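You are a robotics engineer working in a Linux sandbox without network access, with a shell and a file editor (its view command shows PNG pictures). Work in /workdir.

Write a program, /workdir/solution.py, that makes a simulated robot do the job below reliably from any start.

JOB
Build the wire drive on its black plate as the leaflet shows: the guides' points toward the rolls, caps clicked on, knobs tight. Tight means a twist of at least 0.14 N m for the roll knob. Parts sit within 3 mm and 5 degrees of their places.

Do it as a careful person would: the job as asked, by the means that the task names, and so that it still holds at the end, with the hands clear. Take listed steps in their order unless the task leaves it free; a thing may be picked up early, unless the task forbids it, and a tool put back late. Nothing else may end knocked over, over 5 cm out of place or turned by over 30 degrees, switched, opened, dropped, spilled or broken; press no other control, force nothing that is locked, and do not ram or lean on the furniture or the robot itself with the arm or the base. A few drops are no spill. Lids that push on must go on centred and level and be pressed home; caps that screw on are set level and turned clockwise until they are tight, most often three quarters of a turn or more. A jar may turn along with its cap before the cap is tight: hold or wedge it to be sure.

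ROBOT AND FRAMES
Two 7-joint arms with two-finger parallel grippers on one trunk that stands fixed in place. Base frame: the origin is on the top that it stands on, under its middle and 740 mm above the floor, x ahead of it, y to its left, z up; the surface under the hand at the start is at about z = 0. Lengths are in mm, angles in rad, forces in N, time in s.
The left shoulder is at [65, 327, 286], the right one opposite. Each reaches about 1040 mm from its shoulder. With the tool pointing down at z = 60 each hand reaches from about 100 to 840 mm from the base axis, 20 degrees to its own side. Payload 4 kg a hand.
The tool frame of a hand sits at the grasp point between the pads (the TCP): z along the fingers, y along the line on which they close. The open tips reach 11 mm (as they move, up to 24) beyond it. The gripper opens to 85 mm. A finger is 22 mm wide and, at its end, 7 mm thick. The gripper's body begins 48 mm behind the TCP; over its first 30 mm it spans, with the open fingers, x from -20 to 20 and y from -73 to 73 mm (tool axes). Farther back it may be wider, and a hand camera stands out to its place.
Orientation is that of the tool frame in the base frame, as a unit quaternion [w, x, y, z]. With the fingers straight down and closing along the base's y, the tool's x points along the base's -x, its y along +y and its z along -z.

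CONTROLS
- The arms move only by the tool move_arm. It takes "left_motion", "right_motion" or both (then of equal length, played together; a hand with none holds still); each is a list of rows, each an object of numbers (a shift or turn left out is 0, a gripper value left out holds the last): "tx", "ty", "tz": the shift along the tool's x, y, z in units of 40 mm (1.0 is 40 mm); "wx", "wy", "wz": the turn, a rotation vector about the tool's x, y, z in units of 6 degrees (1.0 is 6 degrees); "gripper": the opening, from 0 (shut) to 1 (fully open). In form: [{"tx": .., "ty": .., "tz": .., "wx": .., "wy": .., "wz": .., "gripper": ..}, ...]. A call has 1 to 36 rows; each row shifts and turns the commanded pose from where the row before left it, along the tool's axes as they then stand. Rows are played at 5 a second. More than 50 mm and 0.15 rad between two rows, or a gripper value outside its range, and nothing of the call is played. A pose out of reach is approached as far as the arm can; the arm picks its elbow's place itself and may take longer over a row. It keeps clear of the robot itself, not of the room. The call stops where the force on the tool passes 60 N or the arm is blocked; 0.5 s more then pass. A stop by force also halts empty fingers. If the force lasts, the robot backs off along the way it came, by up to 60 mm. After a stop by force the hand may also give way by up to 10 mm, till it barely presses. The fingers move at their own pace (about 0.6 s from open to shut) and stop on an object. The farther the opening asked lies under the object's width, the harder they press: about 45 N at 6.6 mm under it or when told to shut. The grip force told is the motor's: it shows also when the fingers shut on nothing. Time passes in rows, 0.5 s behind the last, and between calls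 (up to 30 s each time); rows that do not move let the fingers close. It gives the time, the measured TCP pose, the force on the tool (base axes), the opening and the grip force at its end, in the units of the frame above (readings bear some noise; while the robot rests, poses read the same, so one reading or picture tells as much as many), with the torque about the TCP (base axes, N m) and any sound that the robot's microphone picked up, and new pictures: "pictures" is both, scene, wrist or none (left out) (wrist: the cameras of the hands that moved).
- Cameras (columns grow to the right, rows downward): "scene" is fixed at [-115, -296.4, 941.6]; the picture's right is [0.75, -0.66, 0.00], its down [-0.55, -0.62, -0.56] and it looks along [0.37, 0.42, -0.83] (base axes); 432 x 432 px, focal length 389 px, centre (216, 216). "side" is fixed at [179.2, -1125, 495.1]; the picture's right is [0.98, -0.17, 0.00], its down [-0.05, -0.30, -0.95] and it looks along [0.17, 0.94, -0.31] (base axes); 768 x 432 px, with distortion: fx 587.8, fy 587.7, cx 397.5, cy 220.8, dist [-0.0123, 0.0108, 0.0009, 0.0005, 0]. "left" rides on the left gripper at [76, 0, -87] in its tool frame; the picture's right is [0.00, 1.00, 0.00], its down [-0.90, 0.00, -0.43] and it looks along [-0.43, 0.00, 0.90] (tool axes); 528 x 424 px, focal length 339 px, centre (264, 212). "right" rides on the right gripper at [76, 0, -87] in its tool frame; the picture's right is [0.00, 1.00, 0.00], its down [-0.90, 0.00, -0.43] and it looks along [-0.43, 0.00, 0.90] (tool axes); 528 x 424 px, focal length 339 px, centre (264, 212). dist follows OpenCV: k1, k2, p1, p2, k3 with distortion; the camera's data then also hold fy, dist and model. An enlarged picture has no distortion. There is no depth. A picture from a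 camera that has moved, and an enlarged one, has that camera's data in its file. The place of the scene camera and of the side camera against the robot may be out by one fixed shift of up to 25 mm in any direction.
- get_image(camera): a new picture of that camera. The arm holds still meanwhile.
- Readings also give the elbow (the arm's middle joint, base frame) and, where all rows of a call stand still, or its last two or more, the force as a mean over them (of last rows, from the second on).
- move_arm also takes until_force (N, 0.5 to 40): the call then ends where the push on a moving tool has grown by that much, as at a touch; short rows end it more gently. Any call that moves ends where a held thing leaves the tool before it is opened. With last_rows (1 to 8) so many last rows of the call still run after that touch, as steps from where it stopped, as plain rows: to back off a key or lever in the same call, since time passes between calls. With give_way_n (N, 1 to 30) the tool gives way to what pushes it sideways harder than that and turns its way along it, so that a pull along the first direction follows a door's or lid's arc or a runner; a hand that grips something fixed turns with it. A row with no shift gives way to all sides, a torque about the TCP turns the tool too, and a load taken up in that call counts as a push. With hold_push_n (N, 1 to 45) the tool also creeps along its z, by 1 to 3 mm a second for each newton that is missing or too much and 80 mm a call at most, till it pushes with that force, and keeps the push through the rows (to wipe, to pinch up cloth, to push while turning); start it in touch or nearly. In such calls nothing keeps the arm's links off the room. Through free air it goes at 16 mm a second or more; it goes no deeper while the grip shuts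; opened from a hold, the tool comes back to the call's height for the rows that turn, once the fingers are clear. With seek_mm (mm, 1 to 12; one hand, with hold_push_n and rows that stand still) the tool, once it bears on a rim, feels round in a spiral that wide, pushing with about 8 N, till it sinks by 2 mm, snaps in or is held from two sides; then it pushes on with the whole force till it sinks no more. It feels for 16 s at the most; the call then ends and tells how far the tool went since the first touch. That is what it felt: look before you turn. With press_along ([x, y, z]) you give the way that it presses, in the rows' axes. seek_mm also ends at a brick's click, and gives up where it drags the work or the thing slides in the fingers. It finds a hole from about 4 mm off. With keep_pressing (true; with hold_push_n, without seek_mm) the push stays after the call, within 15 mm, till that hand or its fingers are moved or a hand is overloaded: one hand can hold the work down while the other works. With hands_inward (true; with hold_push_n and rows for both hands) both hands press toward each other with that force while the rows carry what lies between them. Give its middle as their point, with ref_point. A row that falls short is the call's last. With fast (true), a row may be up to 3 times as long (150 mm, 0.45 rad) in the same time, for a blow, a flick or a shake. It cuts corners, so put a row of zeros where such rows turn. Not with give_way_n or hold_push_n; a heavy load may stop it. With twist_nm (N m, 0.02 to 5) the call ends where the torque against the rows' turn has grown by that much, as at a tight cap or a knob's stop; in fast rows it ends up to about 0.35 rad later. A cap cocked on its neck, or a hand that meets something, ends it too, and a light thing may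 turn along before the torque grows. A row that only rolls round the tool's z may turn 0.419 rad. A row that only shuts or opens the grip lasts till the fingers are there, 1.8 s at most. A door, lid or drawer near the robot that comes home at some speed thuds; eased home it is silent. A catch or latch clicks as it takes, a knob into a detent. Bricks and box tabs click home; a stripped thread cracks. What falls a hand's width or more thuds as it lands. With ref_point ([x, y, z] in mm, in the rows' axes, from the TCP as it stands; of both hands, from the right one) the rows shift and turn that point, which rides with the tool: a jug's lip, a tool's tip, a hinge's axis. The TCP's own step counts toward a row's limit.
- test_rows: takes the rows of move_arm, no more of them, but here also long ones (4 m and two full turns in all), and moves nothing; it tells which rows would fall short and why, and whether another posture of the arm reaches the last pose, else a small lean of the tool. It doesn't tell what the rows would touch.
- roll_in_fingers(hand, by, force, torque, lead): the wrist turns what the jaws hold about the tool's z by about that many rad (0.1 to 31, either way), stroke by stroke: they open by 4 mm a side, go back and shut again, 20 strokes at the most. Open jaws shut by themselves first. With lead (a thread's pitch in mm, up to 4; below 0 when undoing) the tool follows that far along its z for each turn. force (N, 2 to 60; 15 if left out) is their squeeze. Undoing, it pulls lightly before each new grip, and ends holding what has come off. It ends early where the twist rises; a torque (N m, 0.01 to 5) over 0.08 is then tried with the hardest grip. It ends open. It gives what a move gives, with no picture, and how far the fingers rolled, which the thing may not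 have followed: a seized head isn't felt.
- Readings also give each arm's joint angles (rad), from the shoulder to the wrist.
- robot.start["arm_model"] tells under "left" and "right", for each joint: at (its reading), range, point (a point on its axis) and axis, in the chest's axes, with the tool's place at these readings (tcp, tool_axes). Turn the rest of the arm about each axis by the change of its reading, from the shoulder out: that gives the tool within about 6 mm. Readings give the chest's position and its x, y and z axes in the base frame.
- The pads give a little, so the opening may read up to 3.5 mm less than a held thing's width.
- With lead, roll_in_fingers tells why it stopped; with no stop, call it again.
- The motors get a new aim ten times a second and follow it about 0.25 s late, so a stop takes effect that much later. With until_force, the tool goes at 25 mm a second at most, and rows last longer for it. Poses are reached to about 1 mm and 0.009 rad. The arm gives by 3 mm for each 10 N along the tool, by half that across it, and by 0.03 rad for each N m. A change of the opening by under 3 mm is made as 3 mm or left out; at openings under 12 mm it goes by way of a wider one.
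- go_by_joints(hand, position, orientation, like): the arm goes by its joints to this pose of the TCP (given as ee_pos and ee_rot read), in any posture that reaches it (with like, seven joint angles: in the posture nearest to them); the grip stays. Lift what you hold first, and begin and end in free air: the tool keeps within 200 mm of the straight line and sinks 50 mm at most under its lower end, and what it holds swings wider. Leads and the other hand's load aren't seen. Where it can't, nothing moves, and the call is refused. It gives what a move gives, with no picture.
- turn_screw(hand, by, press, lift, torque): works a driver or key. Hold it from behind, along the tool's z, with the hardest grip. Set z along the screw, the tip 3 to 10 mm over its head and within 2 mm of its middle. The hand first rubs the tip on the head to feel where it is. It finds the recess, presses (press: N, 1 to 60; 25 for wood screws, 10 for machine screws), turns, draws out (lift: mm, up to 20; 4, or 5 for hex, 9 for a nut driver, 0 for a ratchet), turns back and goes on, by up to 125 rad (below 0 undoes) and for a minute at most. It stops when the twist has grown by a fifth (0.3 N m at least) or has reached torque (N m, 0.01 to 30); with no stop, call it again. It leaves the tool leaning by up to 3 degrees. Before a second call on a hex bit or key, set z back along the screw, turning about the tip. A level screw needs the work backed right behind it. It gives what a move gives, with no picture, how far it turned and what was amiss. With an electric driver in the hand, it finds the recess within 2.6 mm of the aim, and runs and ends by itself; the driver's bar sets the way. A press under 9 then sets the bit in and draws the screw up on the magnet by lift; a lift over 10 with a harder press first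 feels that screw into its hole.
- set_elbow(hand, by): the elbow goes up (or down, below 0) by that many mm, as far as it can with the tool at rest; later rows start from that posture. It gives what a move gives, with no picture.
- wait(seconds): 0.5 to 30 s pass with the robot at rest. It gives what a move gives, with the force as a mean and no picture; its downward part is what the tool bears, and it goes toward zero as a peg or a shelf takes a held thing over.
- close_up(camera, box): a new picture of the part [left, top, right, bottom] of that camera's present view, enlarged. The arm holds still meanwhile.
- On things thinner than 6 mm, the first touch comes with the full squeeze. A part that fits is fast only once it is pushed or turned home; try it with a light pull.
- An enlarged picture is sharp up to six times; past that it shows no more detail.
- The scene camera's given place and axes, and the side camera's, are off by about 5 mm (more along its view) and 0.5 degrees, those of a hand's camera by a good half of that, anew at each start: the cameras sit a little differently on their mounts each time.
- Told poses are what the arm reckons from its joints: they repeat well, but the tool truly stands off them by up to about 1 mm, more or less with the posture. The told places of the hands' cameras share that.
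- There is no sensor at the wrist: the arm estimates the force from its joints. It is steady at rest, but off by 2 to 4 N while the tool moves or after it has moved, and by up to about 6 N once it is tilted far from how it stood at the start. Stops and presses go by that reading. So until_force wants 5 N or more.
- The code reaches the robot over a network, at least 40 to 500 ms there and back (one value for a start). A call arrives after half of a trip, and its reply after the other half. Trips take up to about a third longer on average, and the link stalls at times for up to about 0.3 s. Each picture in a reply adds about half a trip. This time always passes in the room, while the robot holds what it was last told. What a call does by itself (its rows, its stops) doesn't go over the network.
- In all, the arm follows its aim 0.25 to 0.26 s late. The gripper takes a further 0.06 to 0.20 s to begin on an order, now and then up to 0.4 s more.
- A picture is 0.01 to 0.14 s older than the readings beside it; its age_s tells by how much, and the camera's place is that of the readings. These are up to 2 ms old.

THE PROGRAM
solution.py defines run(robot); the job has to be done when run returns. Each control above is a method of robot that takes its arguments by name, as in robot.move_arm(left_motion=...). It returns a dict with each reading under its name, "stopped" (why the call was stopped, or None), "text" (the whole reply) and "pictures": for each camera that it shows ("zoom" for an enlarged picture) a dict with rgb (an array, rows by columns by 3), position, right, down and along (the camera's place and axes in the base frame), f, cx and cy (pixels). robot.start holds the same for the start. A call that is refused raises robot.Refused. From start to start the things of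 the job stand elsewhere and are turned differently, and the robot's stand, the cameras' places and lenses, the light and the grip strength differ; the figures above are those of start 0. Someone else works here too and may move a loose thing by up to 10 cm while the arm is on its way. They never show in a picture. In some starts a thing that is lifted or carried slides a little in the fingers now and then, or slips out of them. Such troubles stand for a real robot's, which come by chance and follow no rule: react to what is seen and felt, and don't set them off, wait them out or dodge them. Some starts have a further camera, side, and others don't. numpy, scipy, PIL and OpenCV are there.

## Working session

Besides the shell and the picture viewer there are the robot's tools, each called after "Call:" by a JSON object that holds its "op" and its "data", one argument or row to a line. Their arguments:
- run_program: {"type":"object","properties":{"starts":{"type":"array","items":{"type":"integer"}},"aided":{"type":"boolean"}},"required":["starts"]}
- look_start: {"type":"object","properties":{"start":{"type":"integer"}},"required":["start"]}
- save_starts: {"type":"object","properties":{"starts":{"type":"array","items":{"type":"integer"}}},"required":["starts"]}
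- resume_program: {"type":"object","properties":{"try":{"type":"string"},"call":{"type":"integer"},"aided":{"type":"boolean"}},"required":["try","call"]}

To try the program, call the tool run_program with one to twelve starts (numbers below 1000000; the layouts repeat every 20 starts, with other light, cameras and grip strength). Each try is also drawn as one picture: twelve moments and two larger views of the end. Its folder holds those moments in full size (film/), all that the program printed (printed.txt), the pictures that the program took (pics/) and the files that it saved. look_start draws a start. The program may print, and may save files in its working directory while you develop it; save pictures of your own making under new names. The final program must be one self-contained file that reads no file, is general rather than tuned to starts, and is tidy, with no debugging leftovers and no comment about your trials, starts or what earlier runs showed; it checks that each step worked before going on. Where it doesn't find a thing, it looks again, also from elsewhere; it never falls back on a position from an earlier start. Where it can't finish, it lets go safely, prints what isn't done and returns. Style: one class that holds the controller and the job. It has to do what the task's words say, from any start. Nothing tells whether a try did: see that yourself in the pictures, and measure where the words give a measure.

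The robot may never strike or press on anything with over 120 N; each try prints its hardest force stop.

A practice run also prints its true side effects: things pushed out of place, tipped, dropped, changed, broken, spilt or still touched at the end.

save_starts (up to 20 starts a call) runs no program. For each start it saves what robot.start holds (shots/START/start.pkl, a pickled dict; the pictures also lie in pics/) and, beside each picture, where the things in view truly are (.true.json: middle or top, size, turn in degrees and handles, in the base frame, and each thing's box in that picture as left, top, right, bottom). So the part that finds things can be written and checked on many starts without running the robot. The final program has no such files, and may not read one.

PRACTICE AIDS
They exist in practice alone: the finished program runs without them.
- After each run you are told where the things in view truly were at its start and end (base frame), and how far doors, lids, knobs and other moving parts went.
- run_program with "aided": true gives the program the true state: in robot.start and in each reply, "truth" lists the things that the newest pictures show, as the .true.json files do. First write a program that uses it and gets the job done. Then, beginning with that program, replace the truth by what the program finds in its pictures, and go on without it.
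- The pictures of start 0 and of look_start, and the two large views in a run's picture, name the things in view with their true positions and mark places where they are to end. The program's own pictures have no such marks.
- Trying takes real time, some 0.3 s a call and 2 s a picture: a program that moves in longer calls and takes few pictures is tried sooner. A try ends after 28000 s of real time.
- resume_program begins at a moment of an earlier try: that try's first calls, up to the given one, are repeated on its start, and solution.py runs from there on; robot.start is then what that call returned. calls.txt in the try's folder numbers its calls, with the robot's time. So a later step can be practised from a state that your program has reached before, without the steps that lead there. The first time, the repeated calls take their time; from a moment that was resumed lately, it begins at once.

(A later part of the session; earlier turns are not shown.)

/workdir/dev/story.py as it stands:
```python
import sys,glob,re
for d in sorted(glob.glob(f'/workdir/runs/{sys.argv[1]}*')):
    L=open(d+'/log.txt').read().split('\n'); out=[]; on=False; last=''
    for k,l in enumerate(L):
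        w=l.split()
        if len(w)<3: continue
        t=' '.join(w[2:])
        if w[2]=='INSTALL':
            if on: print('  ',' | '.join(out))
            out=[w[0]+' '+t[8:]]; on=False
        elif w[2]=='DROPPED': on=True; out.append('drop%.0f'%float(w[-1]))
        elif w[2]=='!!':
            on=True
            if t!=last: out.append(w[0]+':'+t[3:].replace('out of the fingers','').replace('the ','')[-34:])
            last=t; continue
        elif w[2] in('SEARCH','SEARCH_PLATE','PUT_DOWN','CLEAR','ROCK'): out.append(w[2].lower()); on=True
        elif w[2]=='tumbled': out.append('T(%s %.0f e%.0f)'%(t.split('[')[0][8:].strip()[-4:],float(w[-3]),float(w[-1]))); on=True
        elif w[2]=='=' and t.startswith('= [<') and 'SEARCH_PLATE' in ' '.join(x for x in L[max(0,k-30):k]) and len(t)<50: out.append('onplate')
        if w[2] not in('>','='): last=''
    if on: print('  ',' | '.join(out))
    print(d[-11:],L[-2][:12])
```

Call:
{"op": "run_program", "data": {
  "starts": [9,10,11,12,13,14],
  "aided": true
}}

```text
start 9: the program ran to its end; ended at 142 s after 73 calls; force stops 0; side effects: none; picture: runs/030_start9/film.png
truly, at the start (base frame, mm): drive gear middle [298.0, 284.0, 12.0], turned 66.0 degrees; roll gear middle [266.0, -218.0, 12.0], turned 151.0 degrees; grooved feed roll middle [292.0, -300.0, 7.0], turned -98.0 degrees; roll gear middle [227.0, 255.0, 12.0], turned 4.0 degrees; grooved feed roll middle [516.0, -34.0, 7.0], turned 113.0 degrees; roll gear middle [622.0, 301.0, 12.0], turned -140.0 degrees; plain feed roll middle [232.0, -47.0, 7.0], turned -147.0 degrees; roll gear middle [275.0, 75.0, 12.0], turned 38.0 degrees; plain feed roll middle [513.0, -384.0, 7.0], turned -77.0 degrees; inlet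 wire guide middle [211.0, 110.0, 21.0], turned 122.0 degrees; middle wire guide middle [466.0, 342.0, 21.0], turned -174.0 degrees; outlet wire guide middle [148.0, 345.0, 21.0], turned -90.0 degrees; roll knob middle [379.0, -223.0, 14.0], turned -165.0 degrees; roll knob middle [312.0, -137.0, 14.0], turned 55.0 degrees; axle cap middle [205.0, -386.0, 8.0], turned 129.0 degrees; axle cap middle [455.0, -245.0, 8.0], turned -106.0 degrees
truly, at the end (base frame, mm): drive gear middle [393.0, 99.0, 24.0], turned 108.0 degrees; roll gear middle [266.0, -218.0, 12.0], turned 151.0 degrees; grooved feed roll middle [292.0, -300.0, 7.0], turned -98.0 degrees; roll gear middle [227.0, 255.0, 12.0], turned 4.0 degrees; grooved feed roll middle [516.0, -34.0, 7.0], turned 113.0 degrees; roll gear middle [622.0, 301.0, 12.0], turned -140.0 degrees; plain feed roll middle [232.0, -47.0, 7.0], turned -147.0 degrees; roll gear middle [275.0, 75.0, 12.0], turned 38.0 degrees; plain feed roll middle [513.0, -384.0, 7.0], turned -77.0 degrees; inlet wire guide middle [211.0, 110.0, 21.0], turned 122.0 degrees; middle wire guide middle [466.0, 342.0, 21.0], turned -174.0 degrees; outlet wire guide middle [148.0, 345.0, 21.0], turned -90.0 degrees; roll knob middle [379.0, -223.0, 14.0], turned -165.0 degrees; roll knob middle [312.0, -137.0, 14.0], turned 55.0 degrees; axle cap middle [205.0, -386.0, 8.0], turned 129.0 degrees; axle cap middle [455.0, -245.0, 8.0], turned -106.0 degrees
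 = self.room([raised(pose, z) for z in (0, 15, 35, HOVER)], width + play, part)
  File "solution.py", line 965, in room
    gaps = np.min([self.distances(centres, skip), centres[:, 2] + 12, behind_leaflet], axis=0)
                   ~~~~~~~~~~~~~~^^^^^^^^^^^^^^^
  File "solution.py", line 935, in distances
    more = [(kind.reach, 23)] if part.name in GUIDES else [(kind.reach, 2 * kind.reach)] * (part.rest.tilt > 0)
                                                          ~~~~~~~~~~~~~~~~~~~~~~~~~~~~~~~^~~~~~~~~~~~~~~~~~~~~~
TypeError: can't multiply sequence by non-int of type 'numpy.bool'

calls 73 t 140.8 cpu 16 troubles []

start 10: the program ran to its end; ended at 114 s after 68 calls; force stops 0; side effects: none; picture: runs/030_start10/film.png
truly, at the start (base frame, mm): drive gear middle [343.0, 213.0, 12.0], turned -113.0 degrees; roll gear middle [171.0, 84.0, 12.0], turned -29.0 degrees; grooved feed roll middle [145.0, 7.0, 7.0], turned -77.0 degrees; roll gear middle [421.0, 283.0, 12.0], turned 176.0 degrees; grooved feed roll middle [233.0, -432.0, 7.0], turned 98.0 degrees; roll gear middle [422.0, 82.0, 12.0], turned -84.0 degrees; plain feed roll middle [153.0, -117.0, 7.0], turned -102.0 degrees; roll gear middle [265.0, 149.0, 12.0], turned -48.0 degrees; plain feed roll middle [52.0, -110.0, 7.0], turned -159.0 degrees; inlet wire guide middle [288.0, 285.0, 21.0], turned 141.0 degrees; middle wire guide middle [233.0, 367.0, 21.0], turned -31.0 degrees; outlet wire guide middle [161.0, 170.0, 21.0], turned -172.0 degrees; roll knob middle [408.0, -459.0, 14.0], turned 65.0 degrees; roll knob middle [204.0, 8.0, 14.0], turned 87.0 degrees; axle cap middle [251.0, -178.0, 8.0], turned 68.0 degrees; axle cap middle [164.0, -189.0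, 8.0], turned -5.0 degrees
truly, at the end (base frame, mm): drive gear middle [339.0, 154.0, 16.0], turned -36.0 degrees; roll gear middle [171.0, 84.0, 12.0], turned -29.0 degrees; grooved feed roll middle [145.0, 7.0, 7.0], turned -77.0 degrees; roll gear middle [421.0, 283.0, 12.0], turned 176.0 degrees; grooved feed roll middle [233.0, -432.0, 7.0], turned 98.0 degrees; roll gear middle [422.0, 82.0, 12.0], turned -84.0 degrees; plain feed roll middle [153.0, -117.0, 7.0], turned -102.0 degrees; roll gear middle [260.0, 148.0, 12.0], turned -48.0 degrees; plain feed roll middle [52.0, -110.0, 7.0], turned -159.0 degrees; inlet wire guide middle [288.0, 285.0, 21.0], turned 141.0 degrees; middle wire guide middle [233.0, 367.0, 21.0], turned -31.0 degrees; outlet wire guide middle [161.0, 170.0, 21.0], turned -172.0 degrees; roll knob middle [408.0, -459.0, 14.0], turned 65.0 degrees; roll knob middle [204.0, 8.0, 14.0], turned 87.0 degrees; axle cap middle [251.0, -178.0, 8.0], turned 68.0 degrees; axle cap middle [164.0, -189.0, 8.0], turned -5.0 degrees
 = self.room([raised(pose, z) for z in (0, 15, 35, HOVER)], width + play, part)
  File "solution.py", line 965, in room
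    gaps = np.min([self.distances(centres, skip), centres[:, 2] + 12, behind_leaflet], axis=0)
                   ~~~~~~~~~~~~~~^^^^^^^^^^^^^^^
  File "solution.py", line 935, in distances
    more = [(kind.reach, 23)] if part.name in GUIDES else [(kind.reach, 2 * kind.reach)] * (part.rest.tilt > 0)
                                                          ~~~~~~~~~~~~~~~~~~~~~~~~~~~~~~~^~~~~~~~~~~~~~~~~~~~~~
TypeError: can't multiply sequence by non-int of type 'numpy.bool'

calls 68 t 113.5 cpu 15 troubles []

start 11: the program ran to its end; ended at 520 s after 205 calls; force stops 0; side effects: none; picture: runs/030_start11/film.png
truly, at the start (base frame, mm): drive gear middle [459.0, 327.0, 12.0], turned -76.0 degrees; roll gear middle [490.0, 34.0, 12.0], turned 16.0 degrees; grooved feed roll middle [306.0, -175.0, 7.0], turned 8.0 degrees; roll gear middle [475.0, 436.0, 12.0], turned -79.0 degrees; grooved feed roll middle [514.0, -242.0, 7.0], turned 21.0 degrees; roll gear middle [361.0, 377.0, 12.0], turned 72.0 degrees; plain feed roll middle [386.0, -219.0, 7.0], turned 81.0 degrees; roll gear middle [362.0, 158.0, 12.0], turned 43.0 degrees; plain feed roll middle [283.0, -368.0, 7.0], turned 134.0 degrees; inlet wire guide middle [207.0, 241.0, 21.0], turned 136.0 degrees; middle wire guide middle [223.0, 83.0, 21.0], turned -139.0 degrees; outlet wire guide middle [91.0, 198.0, 21.0], turned -28.0 degrees; roll knob middle [506.0, -331.0, 14.0], turned -46.0 degrees; roll knob middle [442.0, -223.0, 14.0], turned 3.0 degrees; axle cap middle [382.0, -420.0, 8.0], turned 170.0 degrees; axle cap middle [451.0, -381.0, 8.0], turned -36.0 degrees
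truly, at the end (base frame, mm): drive gear middle [342.0, -10.0, 62.0], turned -90.0 degrees; roll gear middle [490.0, 34.0, 12.0], turned 16.0 degrees; grooved feed roll middle [306.0, -175.0, 7.0], turned 8.0 degrees; roll gear middle [373.0, -45.0, 62.0], turned -52.0 degrees; grooved feed roll middle [514.0, -242.0, 7.0], turned 21.0 degrees; roll gear middle [431.0, 111.0, 12.0], turned -83.0 degrees; plain feed roll middle [386.0, -219.0, 7.0], turned 81.0 degrees; roll gear middle [374.0, 25.0, 62.0], turned 43.0 degrees; plain feed roll middle [283.0, -368.0, 7.0], turned 134.0 degrees; inlet wire guide middle [207.0, 241.0, 21.0], turned 136.0 degrees; middle wire guide middle [223.0, 83.0, 21.0], turned -139.0 degrees; outlet wire guide middle [91.0, 198.0, 21.0], turned -28.0 degrees; roll knob middle [506.0, -331.0, 14.0], turned -46.0 degrees; roll knob middle [442.0, -223.0, 14.0], turned 3.0 degrees; axle cap middle [382.0, -420.0, 8.0], turned 170.0 degrees; axle cap middle [451.0, -381.0, 8.0], turned -36.0 degrees
Not fitted: back left gear, back right gear, left plain roll, right plain roll, left grooved roll, right grooved roll, inlet guide, middle guide, outlet guide, left cap, right cap, drive gear's cap, left knob, right knob
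calls 205 t 520.1 cpu 233 troubles []

start 12: the program ran to its end; ended at 323 s after 148 calls; force stops 0; side effects: none; picture: runs/030_start12/film.png
truly, at the start (base frame, mm): drive gear middle [243.0, 56.0, 12.0], turned -127.0 degrees; roll gear middle [500.0, 318.0, 12.0], turned -88.0 degrees; grooved feed roll middle [261.0, -144.0, 7.0], turned -135.0 degrees; roll gear middle [274.0, 171.0, 12.0], turned -15.0 degrees; grooved feed roll middle [437.0, -289.0, 7.0], turned 114.0 degrees; roll gear middle [485.0, 82.0, 12.0], turned 65.0 degrees; plain feed roll middle [132.0, -237.0, 7.0], turned 87.0 degrees; roll gear middle [417.0, 174.0, 12.0], turned -123.0 degrees; plain feed roll middle [186.0, -392.0, 7.0], turned -126.0 degrees; inlet wire guide middle [533.0, 381.0, 21.0], turned -127.0 degrees; middle wire guide middle [433.0, 255.0, 21.0], turned 93.0 degrees; outlet wire guide middle [409.0, 324.0, 21.0], turned 136.0 degrees; roll knob middle [308.0, -295.0, 14.0], turned -62.0 degrees; roll knob middle [342.0, -469.0, 14.0], turned -139.0 degrees; axle cap middle [587.0, -356.0, 8.0], turned 79.0 degrees; axle cap middle [374.0, -168.0, 8.0], turned 180.0 degrees
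truly, at the end (base frame, mm): drive gear middle [246.0, 51.0, 16.0], turned 38.0 degrees; roll gear middle [500.0, 318.0, 12.0], turned -88.0 degrees; grooved feed roll middle [261.0, -144.0, 7.0], turned -135.0 degrees; roll gear middle [274.0, 171.0, 12.0], turned -15.0 degrees; grooved feed roll middle [437.0, -289.0, 7.0], turned 114.0 degrees; roll gear middle [485.0, 82.0, 12.0], turned 65.0 degrees; plain feed roll middle [132.0, -237.0, 7.0], turned 87.0 degrees; roll gear middle [417.0, 174.0, 12.0], turned -123.0 degrees; plain feed roll middle [186.0, -392.0, 7.0], turned -126.0 degrees; inlet wire guide middle [533.0, 381.0, 21.0], turned -127.0 degrees; middle wire guide middle [433.0, 255.0, 21.0], turned 93.0 degrees; outlet wire guide middle [409.0, 324.0, 21.0], turned 136.0 degrees; roll knob middle [308.0, -295.0, 14.0], turned -62.0 degrees; roll knob middle [342.0, -469.0, 14.0], turned -139.0 degrees; axle cap middle [587.0, -356.0, 8.0], turned 79.0 degrees; axle cap middle [374.0, -168.0, 8.0], turned 180.0 degrees
 = self.room([raised(pose, z) for z in (0, 15, 35, HOVER)], width + play, part)
  File "solution.py", line 965, in room
    gaps = np.min([self.distances(centres, skip), centres[:, 2] + 12, behind_leaflet], axis=0)
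                   ~~~~~~~~~~~~~~^^^^^^^^^^^^^^^
  File "solution.py", line 935, in distances
    more = [(kind.reach, 23)] if part.name in GUIDES else [(kind.reach, 2 * kind.reach)] * (part.rest.tilt > 0)
                                                          ~~~~~~~~~~~~~~~~~~~~~~~~~~~~~~~^~~~~~~~~~~~~~~~~~~~~~
TypeError: can't multiply sequence by non-int of type 'numpy.bool'

calls 148 t 322.1 cpu 91 troubles []

start 13: the program ran to its end; ended at 320 s after 169 calls; force stops 0; side effects: none; picture: runs/030_start13/film.png
truly, at the start (base frame, mm): drive gear middle [330.0, 348.0, 12.0], turned 87.0 degrees; roll gear middle [313.0, 501.0, 12.0], turned -98.0 degrees; grooved feed roll middle [279.0, -139.0, 7.0], turned -130.0 degrees; roll gear middle [547.0, 270.0, 12.0], turned 147.0 degrees; grooved feed roll middle [349.0, -143.0, 7.0], turned -87.0 degrees; roll gear middle [251.0, 26.0, 12.0], turned -62.0 degrees; plain feed roll middle [166.0, -252.0, 7.0], turned -149.0 degrees; roll gear middle [156.0, 91.0, 12.0], turned 146.0 degrees; plain feed roll middle [389.0, -245.0, 7.0], turned -119.0 degrees; inlet wire guide middle [458.0, 242.0, 21.0], turned -5.0 degrees; middle wire guide middle [401.0, 482.0, 21.0], turned -69.0 degrees; outlet wire guide middle [272.0, 232.0, 21.0], turned 123.0 degrees; roll knob middle [449.0, -57.0, 14.0], turned 92.0 degrees; roll knob middle [487.0, -206.0, 14.0], turned -71.0 degrees; axle cap middle [127.0, -74.0, 8.0], turned -70.0 degrees; axle cap middle [254.0, -39.0, 8.0], turned 78.0 degrees
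truly, at the end (base frame, mm): drive gear middle [342.0, 90.0, 62.0], turned 90.0 degrees; roll gear middle [374.0, 125.0, 62.0], turned -97.0 degrees; grooved feed roll middle [279.0, -139.0, 7.0], turned -130.0 degrees; roll gear middle [373.0, 55.0, 62.0], turned 178.0 degrees; grooved feed roll middle [349.0, -143.0, 7.0], turned -87.0 degrees; roll gear middle [262.0, 106.0, 15.0], turned 125.0 degrees; plain feed roll middle [166.0, -252.0, 7.0], turned -149.0 degrees; roll gear middle [272.0, 156.0, 16.0], turned 11.0 degrees; plain feed roll middle [389.0, -245.0, 7.0], turned -119.0 degrees; inlet wire guide middle [458.0, 242.0, 21.0], turned -5.0 degrees; middle wire guide middle [401.0, 482.0, 21.0], turned -69.0 degrees; outlet wire guide middle [272.0, 232.0, 21.0], turned 123.0 degrees; roll knob middle [449.0, -57.0, 14.0], turned 92.0 degrees; roll knob middle [487.0, -206.0, 14.0], turned -71.0 degrees; axle cap middle [127.0, -74.0, 8.0], turned -70.0 degrees; axle cap middle [254.0, -39.0, 8.0], turned 78.0 degrees
 = self.room([raised(pose, z) for z in (0, 15, 35, HOVER)], width + play, part)
  File "solution.py", line 965, in room
    gaps = np.min([self.distances(centres, skip), centres[:, 2] + 12, behind_leaflet], axis=0)
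                   ~~~~~~~~~~~~~~^^^^^^^^^^^^^^^
  File "solution.py", line 935, in distances
    more = [(kind.reach, 23)] if part.name in GUIDES else [(kind.reach, 2 * kind.reach)] * (part.rest.tilt > 0)
                                                          ~~~~~~~~~~~~~~~~~~~~~~~~~~~~~~~^~~~~~~~~~~~~~~~~~~~~~
TypeError: can't multiply sequence by non-int of type 'numpy.bool'

calls 169 t 319.9 cpu 41 troubles []

start 14: the program ran to its end; ended at 1324 s after 601 calls; force stops 0; side effects: none; picture: runs/030_start14/film.png
truly, at the start (base frame, mm): drive gear middle [342.0, 186.0, 12.0], turned 32.0 degrees; roll gear middle [242.0, 59.0, 12.0], turned -133.0 degrees; grooved feed roll middle [116.0, -230.0, 7.0], turned 51.0 degrees; roll gear middle [107.0, 7.0, 12.0], turned 72.0 degrees; grooved feed roll middle [147.0, -146.0, 7.0], turned 112.0 degrees; roll gear middle [206.0, 245.0, 12.0], turned 98.0 degrees; plain feed roll middle [355.0, -401.0, 7.0], turned 62.0 degrees; roll gear middle [338.0, 94.0, 12.0], turned 164.0 degrees; plain feed roll middle [283.0, -370.0, 7.0], turned 151.0 degrees; inlet wire guide middle [374.0, 324.0, 21.0], turned 131.0 degrees; middle wire guide middle [27.0, 106.0, 21.0], turned -33.0 degrees; outlet wire guide middle [255.0, 160.0, 21.0], turned 84.0 degrees; roll knob middle [251.0, -254.0, 14.0], turned -129.0 degrees; roll knob middle [183.0, -236.0, 14.0], turned 28.0 degrees; axle cap middle [469.0, -401.0, 8.0], turned 134.0 degrees; axle cap middle [302.0, -254.0, 8.0], turned -179.0 degrees
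truly, at the end (base frame, mm): drive gear middle [242.0, -110.0, 62.0], turned 0.0 degrees; roll gear middle [274.0, -75.0, 62.0], turned -119.0 degrees; grooved feed roll middle [274.0, -145.0, 67.0], turned 67.0 degrees; roll gear middle [314.0, -145.0, 62.0], turned 73.0 degrees; grooved feed roll middle [274.0, -75.0, 67.0], turned 38.0 degrees; roll gear middle [274.0, -145.0, 62.0], turned 98.0 degrees; plain feed roll middle [314.0, -75.0, 67.0], turned -164.0 degrees; roll gear middle [314.0, -75.0, 62.0], turned -82.0 degrees; plain feed roll middle [314.0, -145.0, 67.0], turned -165.0 degrees; inlet wire guide middle [294.0, -37.0, 71.0], turned -90.0 degrees; middle wire guide middle [294.0, -110.0, 71.0], turned -90.0 degrees; outlet wire guide middle [294.0, -183.0, 71.0], turned 90.0 degrees; roll knob middle [230.0, -228.0, 13.0], turned 41.0 degrees; roll knob middle [273.0, -75.0, 88.0], turned 28.0 degrees; axle cap middle [314.0, -75.0, 82.0], turned 134.0 degrees; axle cap middle [242.0, -110.0, 82.0], turned -179.0 degrees
 = self.room([raised(pose, z) for z in (0, 15, 35, HOVER)], width + play, part)
  File "solution.py", line 965, in room
    gaps = np.min([self.distances(centres, skip), centres[:, 2] + 12, behind_leaflet], axis=0)
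                   ~~~~~~~~~~~~~~^^^^^^^^^^^^^^^
  File "solution.py", line 935, in distances
    more = [(kind.reach, 23)] if part.name in GUIDES else [(kind.reach, 2 * kind.reach)] * (part.rest.tilt > 0)
                                                          ~~~~~~~~~~~~~~~~~~~~~~~~~~~~~~~^~~~~~~~~~~~~~~~~~~~~~
TypeError: can't multiply sequence by non-int of type 'numpy.bool'

calls 600 t 1323.6 cpu 101 troubles []
```

```bash
cd /workdir; python3 dev/story.py 030
```

```text
   51 drive gear | drop-9 | 62:drive gear slipped  | T(gear 136 e28)
030_start10 
   112 back left gear | drop3 | 122:roll gear slipped  | T(gear 134 e8) | T(knob 150 e5) | 128:roll gear isn't where it was seen | T(gear 180 e9) | T(knob 105 e6) | 134:roll gear isn't where it was seen | T(gear 150 e8) | T(knob 107 e7) | 140:roll gear isn't where it was seen | T(gear 180 e9) | T(knob 73 e7) | 146:roll gear isn't where it was seen | T(gear 151 e9) | T(knob 29 e5) | 152:roll gear isn't where it was seen | T(gear 150 e9) | T(knob 107 e7) | 158:roll gear isn't where it was seen | T(gear 180 e8) | T(knob 148 e7) | 164:roll gear isn't where it was seen | T(gear 150 e8) | T(knob 72 e7) | 170:roll gear isn't where it was seen | T(gear 151 e9) | T(knob 110 e6) | 176:roll gear isn't where it was seen | T(gear 150 e8) | T(knob 72 e7) | 182:roll gear isn't where it was seen | T(gear 180 e9) | T(knob 106 e7) | 188:roll gear isn't where it was seen | T(gear 150 e8) | T(knob 73 e7) | 194:roll gear isn't where it was seen | T(gear 180 e8) | T(knob 73 e7) | 200:roll gear isn't where it was seen
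030_start11  205  520.1 
   51 drive gear | drop10 | 63:drive gear slipped  | T(gear 180 e35) | put_down | T(gear 135 e1) | 89:drive gear isn't where it was seen | T(gear 180 e22) | put_down | T(gear 90 e3) | 115:drive gear isn't where it was seen | T(gear 180 e33) | put_down | T(gear 148 e10) | 141:drive gear isn't where it was seen | T(gear 135 e23)
030_start12 
   74 front left gear | 83:fingers missed roll gear | drop13 | 96:roll gear slipped 
   118 front right gear | drop-5 | 132:roll gear slipped 
   157 back left gear | T(gear 73 e3) | T(knob 73 e2) | 160:roll gear isn't where it was seen | T(gear 120 e20) | T(knob 0 e9)
030_start13 
   71 front left gear | drop9 | 81:roll gear slipped 
   104 front right gear | drop-1 | 118:roll gear slipped  | search_plate
   176 back right gear | put_down
   235 right plain roll | put_down
   274 left grooved roll | drop5 | 284:grooved roll slipped 
   309 right grooved roll | put_down | drop19 | 335:grooved roll slipped 
   357 inlet guide | drop20 | 368:inlet guide slipped  | put_down | 405: can't get to inlet guide that way | put_down
   447 middle guide | put_down
   562 left knob | drop8 | 572:knob slipped  | T(gear 31 e9) | T(knob 0 e67)
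   597 right knob | T(gear 0 e29) | T(knob 93 e61)
030_start14 
   51 drive gear | drop-7 | 63:drive gear slipped  | T(gear 75 e32)
/030_start9 
```

```bash
cd /workdir && ls && ls dev runs | head -120 && wc -l src/*.py && cat dev/build.sh
```

```text
__pycache__
data
dev
pics
runs
shots
solution.py
src
start0
trials.txt
dev:
base.py
build.sh
cover.py
det.py
dl.py
drops.py
fitplate0.py
fitplate0b.py
fitplate1.py
geo.py
harness.py
m1.png
m2.png
mont.py
overlay.py
p0.npz
p1.npz
p1_0.npz
p1_1.npz
p1_2.npz
p1_3.npz
pushes.py
replay.py
show.py
show2.py
slips.py
src_before_018
src_before_020
src_before_025
src_before_028
story.py
t1.py
t2.py
t3.py
vis.py
x_drop.py
x_paths.py
x_recover.py
x_topple.py
x_tumble.py

runs:
002_start0
003_start0
004_start0
005_start0
006_start0
007_start0
008_start19
009_start19
010_start0
011_start0
012_start0
013_start1
013_start2
013_start3
013_start4
014_start4
015_start10
015_start11
015_start12
015_start13
015_start14
015_start15
015_start16
015_start5
015_start6
015_start7
015_start8
015_start9
016_start13
016_start14
016_start15
016_start5
016_start6
016_start9
017_start15
017_start5
017_start6
017_start9
018_start17
018_start18
018_start20
018_start21
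018_start22
018_start23
018_start24
018_start26
018_start29
018_start34
018_start35
018_start39
019_start20
019_start29
019_start38
019_start45
019_start47
019_start48
019_start49
019_start50
019_start51
019_start52
019_start53
019_start56
020_start0
020_start1
020_start2
020_start3
021_start0
021_start1
021_start4
021_start5
021_start6
021_start7
022_start2
022_start7
023_start2
023_start7
024_start60
  315 src/a_head.py
  553 src/b_vision.py
  682 src/c_job.py
 1550 total
#!/bin/bash
# dev/build.sh [final | extra-file]
cd /workdir
cat src/a_head.py src/b_vision.py src/c_job.py > solution.py
if [ "$1" != final ]; then cat dev/harness.py $1 >> solution.py; fi
python3 -m py_compile solution.py && wc -l solution.py
```

```bash
cd /workdir && cat src/a_head.py
```

```text
"""Builds the wire drive on its plate, in the order of the leaflet.

The hand cameras find the plate, the leaflet and the loose parts. Each part is
looked at closely, gripped, measured again in the fingers above its place and
pushed home. Lengths are in mm and angles in degrees unless noted.
"""
import itertools
from collections import Counter, namedtuple
from contextlib import suppress
from functools import partial
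from types import SimpleNamespace

import cv2
import numpy as np
from scipy import ndimage
from scipy.linalg import null_space
from scipy.spatial import ConvexHull
from scipy.spatial.transform import Rotation

# ------------------------------------------------------------------ the kit

# body: the upright cylinders (radius, top) that make up a part's outline;
# reach: the radius it takes up on the table; width: what the fingers close on
# (for a guide, across its flat sides); tips: the fingertips' height over its foot,
# as a rule and where room is short; period: the turn after which it fits again,
# 0 if it fits at any.
Kind = namedtuple("Kind", "colour body reach width tips period")
KINDS = {
    "drive gear": Kind("brass", ((26.5, 10), (11, 24)), 27, 21.8, (12.5, 16), 90),
    "roll gear": Kind("grey", ((20.5, 10), (11, 24)), 21, 21.8, (12.5, 16), 0),
    "plain roll": Kind("orange", ((20, 13),), 20, 40, (3.5, 5.5), 0),
    "grooved roll": Kind("green", ((20, 13),), 20, 40, (3.5, 3.5), 0),
    "inlet guide": Kind("blue", ((10, 42),), 26, 16, (27, 34), 360),
    "middle guide": Kind("white", ((7.7, 42),), 20, 12, (27, 34), 180),
    "outlet guide": Kind("red", ((10, 42),), 26, 16, (27, 34), 360),
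    "cap": Kind("yellow", ((13.5, 15),), 14, 27, (4, 6), 0),
    "knob": Kind("grey", ((14, 3), (12.5, 28)), 14, 25, (17, 20), 0),
}
BORES = {"roll gear": 6.8, "plain roll": 11.8, "grooved roll": 11.8, "cap": 4.3, "knob": 3.3}  # their radii
SQUARE = ((5.75, -5.75), (5.75, 5.75), (-5.75, 5.75), (-5.75, -5.75))  # the drive gear's bore
# A guide is a block with brass cones along its x, 17 mm over its foot: (x, radius) at each cone's two ends.
POINT_AND_SOCKET = (((9, 3.25), (14, 3.25)), ((16, 3), (25, 1.1)), ((-9, 6), (-19, 6)))
TWO_POINTS = (((7, 3), (12, 3)), ((12, 3), (19, 1.1)), ((-7, 3), (-12, 3)), ((-12, 3), (-19, 1.1)))
GUIDES = {"inlet guide": POINT_AND_SOCKET, "middle guide": TWO_POINTS, "outlet guide": POINT_AND_SOCKET}
THREAD, PITCH = 5.5, 1.0  # how far a knob is screwed down, and how far for each turn
TIGHT = 0.22              # N m; the job asks for 0.14 at least

# The plate's frame: origin in the middle of its top, x along the arrow, y toward
# the motor. A place gives the part's foot when it is home, the height at which
# it first meets the plate, and for a guide the way that its point faces.
Place = namedtuple("Place", "name kind foot entry facing")
PLATE_TOP = 50.0
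FRONT, BACK, WIRE, SHAFT = -2.45, 38.5, 18.0, -33.8
PLACES = (
    Place("drive gear", "drive gear", (0, SHAFT, 0), 33, 0),
    Place("front left gear", "roll gear", (-35, FRONT, 0), 36, 0),
    Place("front right gear", "roll gear", (35, FRONT, 0), 36, 0),
    Place("back left gear", "roll gear", (-35, BACK, 0), 33, 0),
    Place("back right gear", "roll gear", (35, BACK, 0), 33, 0),
    Place("left plain roll", "plain roll", (-35, BACK, 10), 24, 0),
    Place("right plain roll", "plain roll", (35, BACK, 10), 24, 0),
    Place("left grooved roll", "grooved roll", (-35, FRONT, 10), 24, 0),
    Place("right grooved roll", "grooved roll", (35, FRONT, 10), 24, 0),
    Place("inlet guide", "inlet guide", (-74.9, WIRE, 0), 14, 0),
    Place("middle guide", "middle guide", (0, WIRE, 0), 14, 0),
    Place("outlet guide", "outlet guide", (74.9, WIRE, 0), 14, 180),
    Place("left cap", "cap", (-35, BACK, 24), 33, 0),
    Place("right cap", "cap", (35, BACK, 24), 33, 0),
    Place("drive gear's cap", "cap", (0, SHAFT, 24), 33, 0),
    Place("left knob", "knob", (-35, FRONT, 24), 36, 0),
    Place("right knob", "knob", (35, FRONT, 24), 36, 0),
)
ARROW = ((80.1, -51.9), (65.75, -45.75), (65.75, -50.35), (39.9, -50.35),
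         (39.9, -53.45), (65.75, -53.45), (65.75, -58.05))
HOUSING = ((-101, -71, -50), (101, 71, 0.5))
MOTOR = (15.5, -22.0, 117.0)     # a cylinder along y: its radius, the z of its axis, the y of its end
LEAFLET = (210.0, 139.0, 266.0)  # half its width; how far back and up its top edge is

# ---------------------------------------------------------------- the robot

SIDES = {"left": 1, "right": -1}
SHOULDER = {hand: np.array([60.0, 330.0 * side, 285.7]) for hand, side in SIDES.items()}
WRIST_TO_TCP = 309.5
# The robot's own feet on the table, as upright cylinders (x, y, radius, top).
ROBOT_FEET = ((60, 330, 58, 330), (60, -330, 58, 330), (0, 0, 50, 330), (52, 0, 32, 105))
# Rounds of spots (x, y on a hand's own side, yaw) from above which the table is searched.
SCANS = (((300, 450, 180), (520, 380, 135), (400, 0, 90), (250, 130, 90)),
         ((150, 520, 150), (450, 500, 100), (560, 200, 200), (330, 200, 220), (120, 100, 30)))
HOVER = 70.0  # a hand looks at a part from this far above its grip
LEANS = (0, 12, 22, 30, 38, -12, -22, -30, -38, 46, -46)  # the leans at which a hand may grip
STEEPEST = 50.0  # a part is put down by a hand that leans no more than this
UPRIGHT = 6.0  # a part is fitted by a hand that leans no more than this
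HIGH = 345.0  # at this height a hand is clear of everything on the table
UP = np.array([0.0, 0.0, 1.0])

# A hand's pose: the TCP, the turn about the vertical (unwrapped, so that it tells
# the wrist's winding) and the lean about the line on which the fingers close.
Pose = namedtuple("Pose", "at yaw lean")

# How a part rests on the table, in the frame of its yaw: its tilt about y, its twist
# about its own axis, and where its foot is.
Rest = namedtuple("Rest", "tilt twist foot")
STANDING = Rest(0.0, 0.0, np.zeros(3))

# A way to take a part: how good it is, the hand and its pose, the width that the
# fingers close on and their opening before that.
Grip = namedtuple("Grip", "merit part hand pose width opening")

# A part in the fingers: its foot in the tool's frame, the hand's lean at which it
# stands upright, its yaw less the hand's, and the opening that it keeps.
Hold = namedtuple("Hold", "name foot lean twist width")


def turned(axis, degrees):
    """The matrix of a turn about x, y or z."""
    c, s = np.cos(np.radians(degrees)), np.sin(np.radians(degrees))
    return np.array({"x": [[1, 0, 0], [0, c, -s], [0, s, c]],
                     "y": [[c, 0, s], [0, 1, 0], [-s, 0, c]],
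                     "z": [[c, -s, 0], [s, c, 0], [0, 0, 1]]}[axis], float)


def tool_axes(yaw, lean):
    """The axes of a hand that points down; its camera is on the side that faces away from the yaw."""
    return turned("z", yaw) @ turned("y", lean + 180)


def wrapped(degrees, period=360):
    return (degrees + period / 2) % period - period / 2


def heading(vector):
    return np.degrees(np.arctan2(vector[1], vector[0]))


def unit(vectors):
    return vectors / (np.linalg.norm(vectors, axis=-1, keepdims=True) + 1e-12)


def tip_reach(opening):
    """How far the fingertips stand beyond the TCP."""
    return 24.0 - 13.0 * ((opening - 10.0) / 75.0) ** 2


def finger_balls(opening, side):
    """Balls (x, y, z, radius) that fill one finger, in the tool's frame."""
    y, z = opening / 2, tip_reach(opening)
    balls = [(x, y + 3.8, z - d, 3.8) for x in (-7.2, 0, 7.2) for d in (3.8, 12, 22, 33)]
    balls += [(x, y + 8, z - d, 5.5) for x in (-3, 3) for d in (12, 22, 32)]
    balls += [(0, y + 16, z - 52, 18), (0, 53, -66, 20), (0, 20, -70, 22)]
    return np.array(balls, float) * [1, side, 1, 1]


def hand_balls(opening):
    """Balls that fill the whole hand with its cameras, up to the wrist."""
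    body = [(0, 0, z, 46) for z in range(-120, -340, -40)]
    body += [(84, 0, -102, 26), (55, 0, -116, 18), (-44, 0, -116, 30),
             (58, -28, -164, 28), (58, 28, -164, 28)]
    return np.vstack([finger_balls(opening, 1), finger_balls(opening, -1), body])


def finger_solids(opening):
    """The corners of boxes that cover both fingers, in the tool's frame."""
    y, z = opening / 2, tip_reach(opening)
    boxes = [box_corners((-11.5, y, z - 40), (11.5, y + 8.5, z + 0.5)),
             box_corners((-9, y + 4, z - 50), (9, y + 15, z - 5)),
             box_corners((-14, y + 2, z - 64), (14, y + 26, z - 42)),
             np.vstack([box_corners((-18, y + 1, z - 62), (18, y + 28, z - 52)),
                        box_corners((-18, min(y, 4), -80), (18, 72, -66))])]
    return [box * [1, side, 1] for box in boxes for side in (1, -1)]


def box_corners(low, high):
    return np.array(list(itertools.product(*zip(low, high))), float)


def cylinder_corners(foot, radius, top):
    angles = np.linspace(0, 2 * np.pi, 16, endpoint=False)
    return foot + np.array([(radius * np.cos(a), radius * np.sin(a), z) for a in angles for z in (0, top)])


def placed(frame, points):
    """Points of an upright frame (x, y, z, yaw) in the base frame."""
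    return np.asarray(points, float) @ turned("z", frame[3]).T + frame[:3]


def new_part(name, spot, error, yaw=None):
    """A part on the table; its yaw is None until it has been measured."""
    return SimpleNamespace(name=name, votes=Counter({name: 0.1}), spot=spot, error=error, yaw=yaw, rest=STANDING)


def on_axis(part, height):
    """The point of a part's own axis at this height over its foot."""
    return placed(np.r_[part.spot, part.yaw or 0], part.rest.foot + height * turned("y", part.rest.tilt)[:, 2])


def attitude(part, yaw):
    """A part's tilt and twist as a hand at this yaw has them."""
    turn = 0 if part.yaw is None else part.yaw - yaw
    axis = turned("z", turn) @ turned("y", part.rest.tilt)[:, 2]
    return heading(axis[[2, 0]]), part.rest.twist + turn


def fallen_rests(name):
    """The ways in which a guide can lie: on a flat side, or propped up by its brass."""
    half = KINDS[name].width / 2
    profile = [(side * (half + 1), z) for side in (-1, 1) for z in (-21, 21)]
    profile += [(x, side * radius - 4) for _, (x, radius) in GUIDES[name] for side in (-1, 1)]
    ways = [(90, 90, half), (90, 270, half)]
    ways += [(heading([-z, x]), 0, -offset) for x, z, offset in ConvexHull(profile).equations if abs(x) > 0.1]
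    return [Rest(tilt, twist, height * UP - 21 * turned("y", tilt)[:, 2]) for tilt, twist, height in ways]


def leaning_rest(name, tilt):
    """How a round part rests at this tilt, with its middle over its spot."""
    body, axes = KINDS[name].body, turned("y", tilt)
    lowest = min((cylinder_corners(np.zeros(3), *cylinder) @ axes[2]).min() for cylinder in body)
    return Rest(tilt, 0.0, np.array([-body[-1][1] / 2 * axes[0, 2], 0, -lowest]))


def raised(pose, by):
    return pose._replace(at=pose.at + by * UP)


def wrist_of(hand, pose):
    """The middle of the wrist, from the shoulder."""
    return pose.at - WRIST_TO_TCP * tool_axes(pose.yaw, pose.lean)[:, 2] - SHOULDER[hand]


def ease(hand, pose):
    """How far a pose lies within the elbow's range (mm) and the wrist's (degrees)."""
    wrist = wrist_of(hand, pose)
    span, winding = np.linalg.norm(wrist), SIDES[hand] * (pose.yaw - heading(wrist))
    return min(span - 255, 720 - span, 2 * (winding - 25), 2 * (335 - winding))


def yaws_for(hand, point, step, first=0.0):
    """The yaws, step apart, that a wrist over this point can be wound to."""
    middle = heading(point - SHOULDER[hand]) + 180 * SIDES[hand]
    return [yaw for yaw in first % step + np.arange(-720, 720, step) if abs(yaw - middle) < 175]


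def in_steps(poses):
    """The poses after the first, with as many between them as the rows' limits ask for."""
    path = []
    for a, b in zip(poses, poses[1:]):
        size = max(np.linalg.norm(b.at - a.at) / 40, np.hypot(b.yaw - a.yaw, b.lean - a.lean) / 7.5)
        count = int(np.ceil(size - 1e-3))
        path += [Pose(*(p + (q - p) * (k + 1) / count for p, q in zip(a, b))) for k in range(count)]
    return path or [poses[-1]]


def in_between(poses):
    """The poses, with two more between each pair."""
    return [Pose(*(p + (q - p) * k / 3 for p, q in zip(a, b))) for a, b in zip(poses, poses[1:]) for k in (1, 2, 3)]


def lifted(hand, pose, height):
    """The pose raised to at least this height, away from the other arm and drawn in to stay within reach."""
    pose = raised(pose, max(0.0, height - pose.at[2]))
    apart = (pose.at - SHOULDER[hand] * [1, -1, 1]) * [1, 1, 0]
    pose = pose._replace(at=pose.at + max(0.55 * pose.at[2] - np.linalg.norm(apart), 0) * unit(apart))
    wrist = wrist_of(hand, pose)
    excess = np.hypot(*wrist[:2]) - np.sqrt(max(722 ** 2 - wrist[2] ** 2, 0))
    return pose._replace(at=pose.at - max(excess, 0) * unit(wrist * [1, 1, 0]))


def route(hand, start, goal, height):
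    """A way up to this height, round the shoulder and down to the goal."""
    ends = []
    for pose in (start, goal):
        wrist = wrist_of(hand, lifted(hand, pose, height))
        ends.append(np.array([np.hypot(*wrist[:2]), heading(wrist), wrist[2], pose.yaw, pose.lean]))
    change = abs(ends[1] - ends[0])
    sweep = np.radians(change[1]) * max(ends[0][0], ends[1][0])
    count = int(max(np.linalg.norm([change[0], sweep, change[2]]) / 38, np.hypot(*change[3:]) / 7.4)) + 2
    crossing = []
    for radius, azimuth, z, yaw, lean in np.linspace(*ends, count):
        wrist = SHOULDER[hand] + turned("z", azimuth) @ [radius, 0, z]
        crossing.append(Pose(wrist + WRIST_TO_TCP * tool_axes(yaw, lean)[:, 2], yaw, lean))
    return in_steps([start, *crossing, goal])


def grip_pose(tips, width, yaw, lean):
    """The hand's pose with its fingertips closed on this point; leaning, it uses the lower corner of its pads."""
    aside = -np.clip(lean / 3, -5, 5)
    tips = tips + (max(2 - tips[2], 0) + (11 - abs(aside)) * abs(np.sin(np.radians(lean)))) * UP
    return Pose(tips - tool_axes(yaw, lean) @ [aside, 0, tip_reach(width)], yaw, lean)


def held_corners(hold, margin=0.0):
    """The corners of a cylinder round the held part, in the tool's frame."""
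    kind = KINDS[hold.name]
    corners = cylinder_corners(-margin * UP, kind.reach + margin, kind.body[-1][1] + 2 * margin)
    return corners @ tool_axes(0, hold.lean) + hold.foot


def carry_pose(hold, foot, yaw):
    """The hand's pose, at this yaw, that has the held part upright on this spot."""
    return Pose(foot - tool_axes(yaw, hold.lean) @ hold.foot, yaw, hold.lean)


def landing_pose(hold, spot, yaw):
    """The hand's pose that has the held part as nearly upright as it can, and it or a fingertip on the table."""
    lean = np.clip(hold.lean, -STEEPEST, STEEPEST)
    part, *fingers = (corners @ tool_axes(yaw, lean).T for corners in (held_corners(hold), *finger_solids(hold.width)))
    return Pose(spot - [*part.mean(0)[:2], np.vstack([part, *fingers])[:, 2].min()], yaw, lean)


def same_grip(grip, hand, pose):
    near = np.linalg.norm(grip.pose.at - pose.at) < 30 and abs(grip.pose.yaw - pose.yaw) < 40
    return grip.hand == hand and near and abs(grip.pose.lean - pose.lean) < 15


def best_of(grips):
    return max(filter(None, grips), key=lambda grip: grip.merit, default=None)
```

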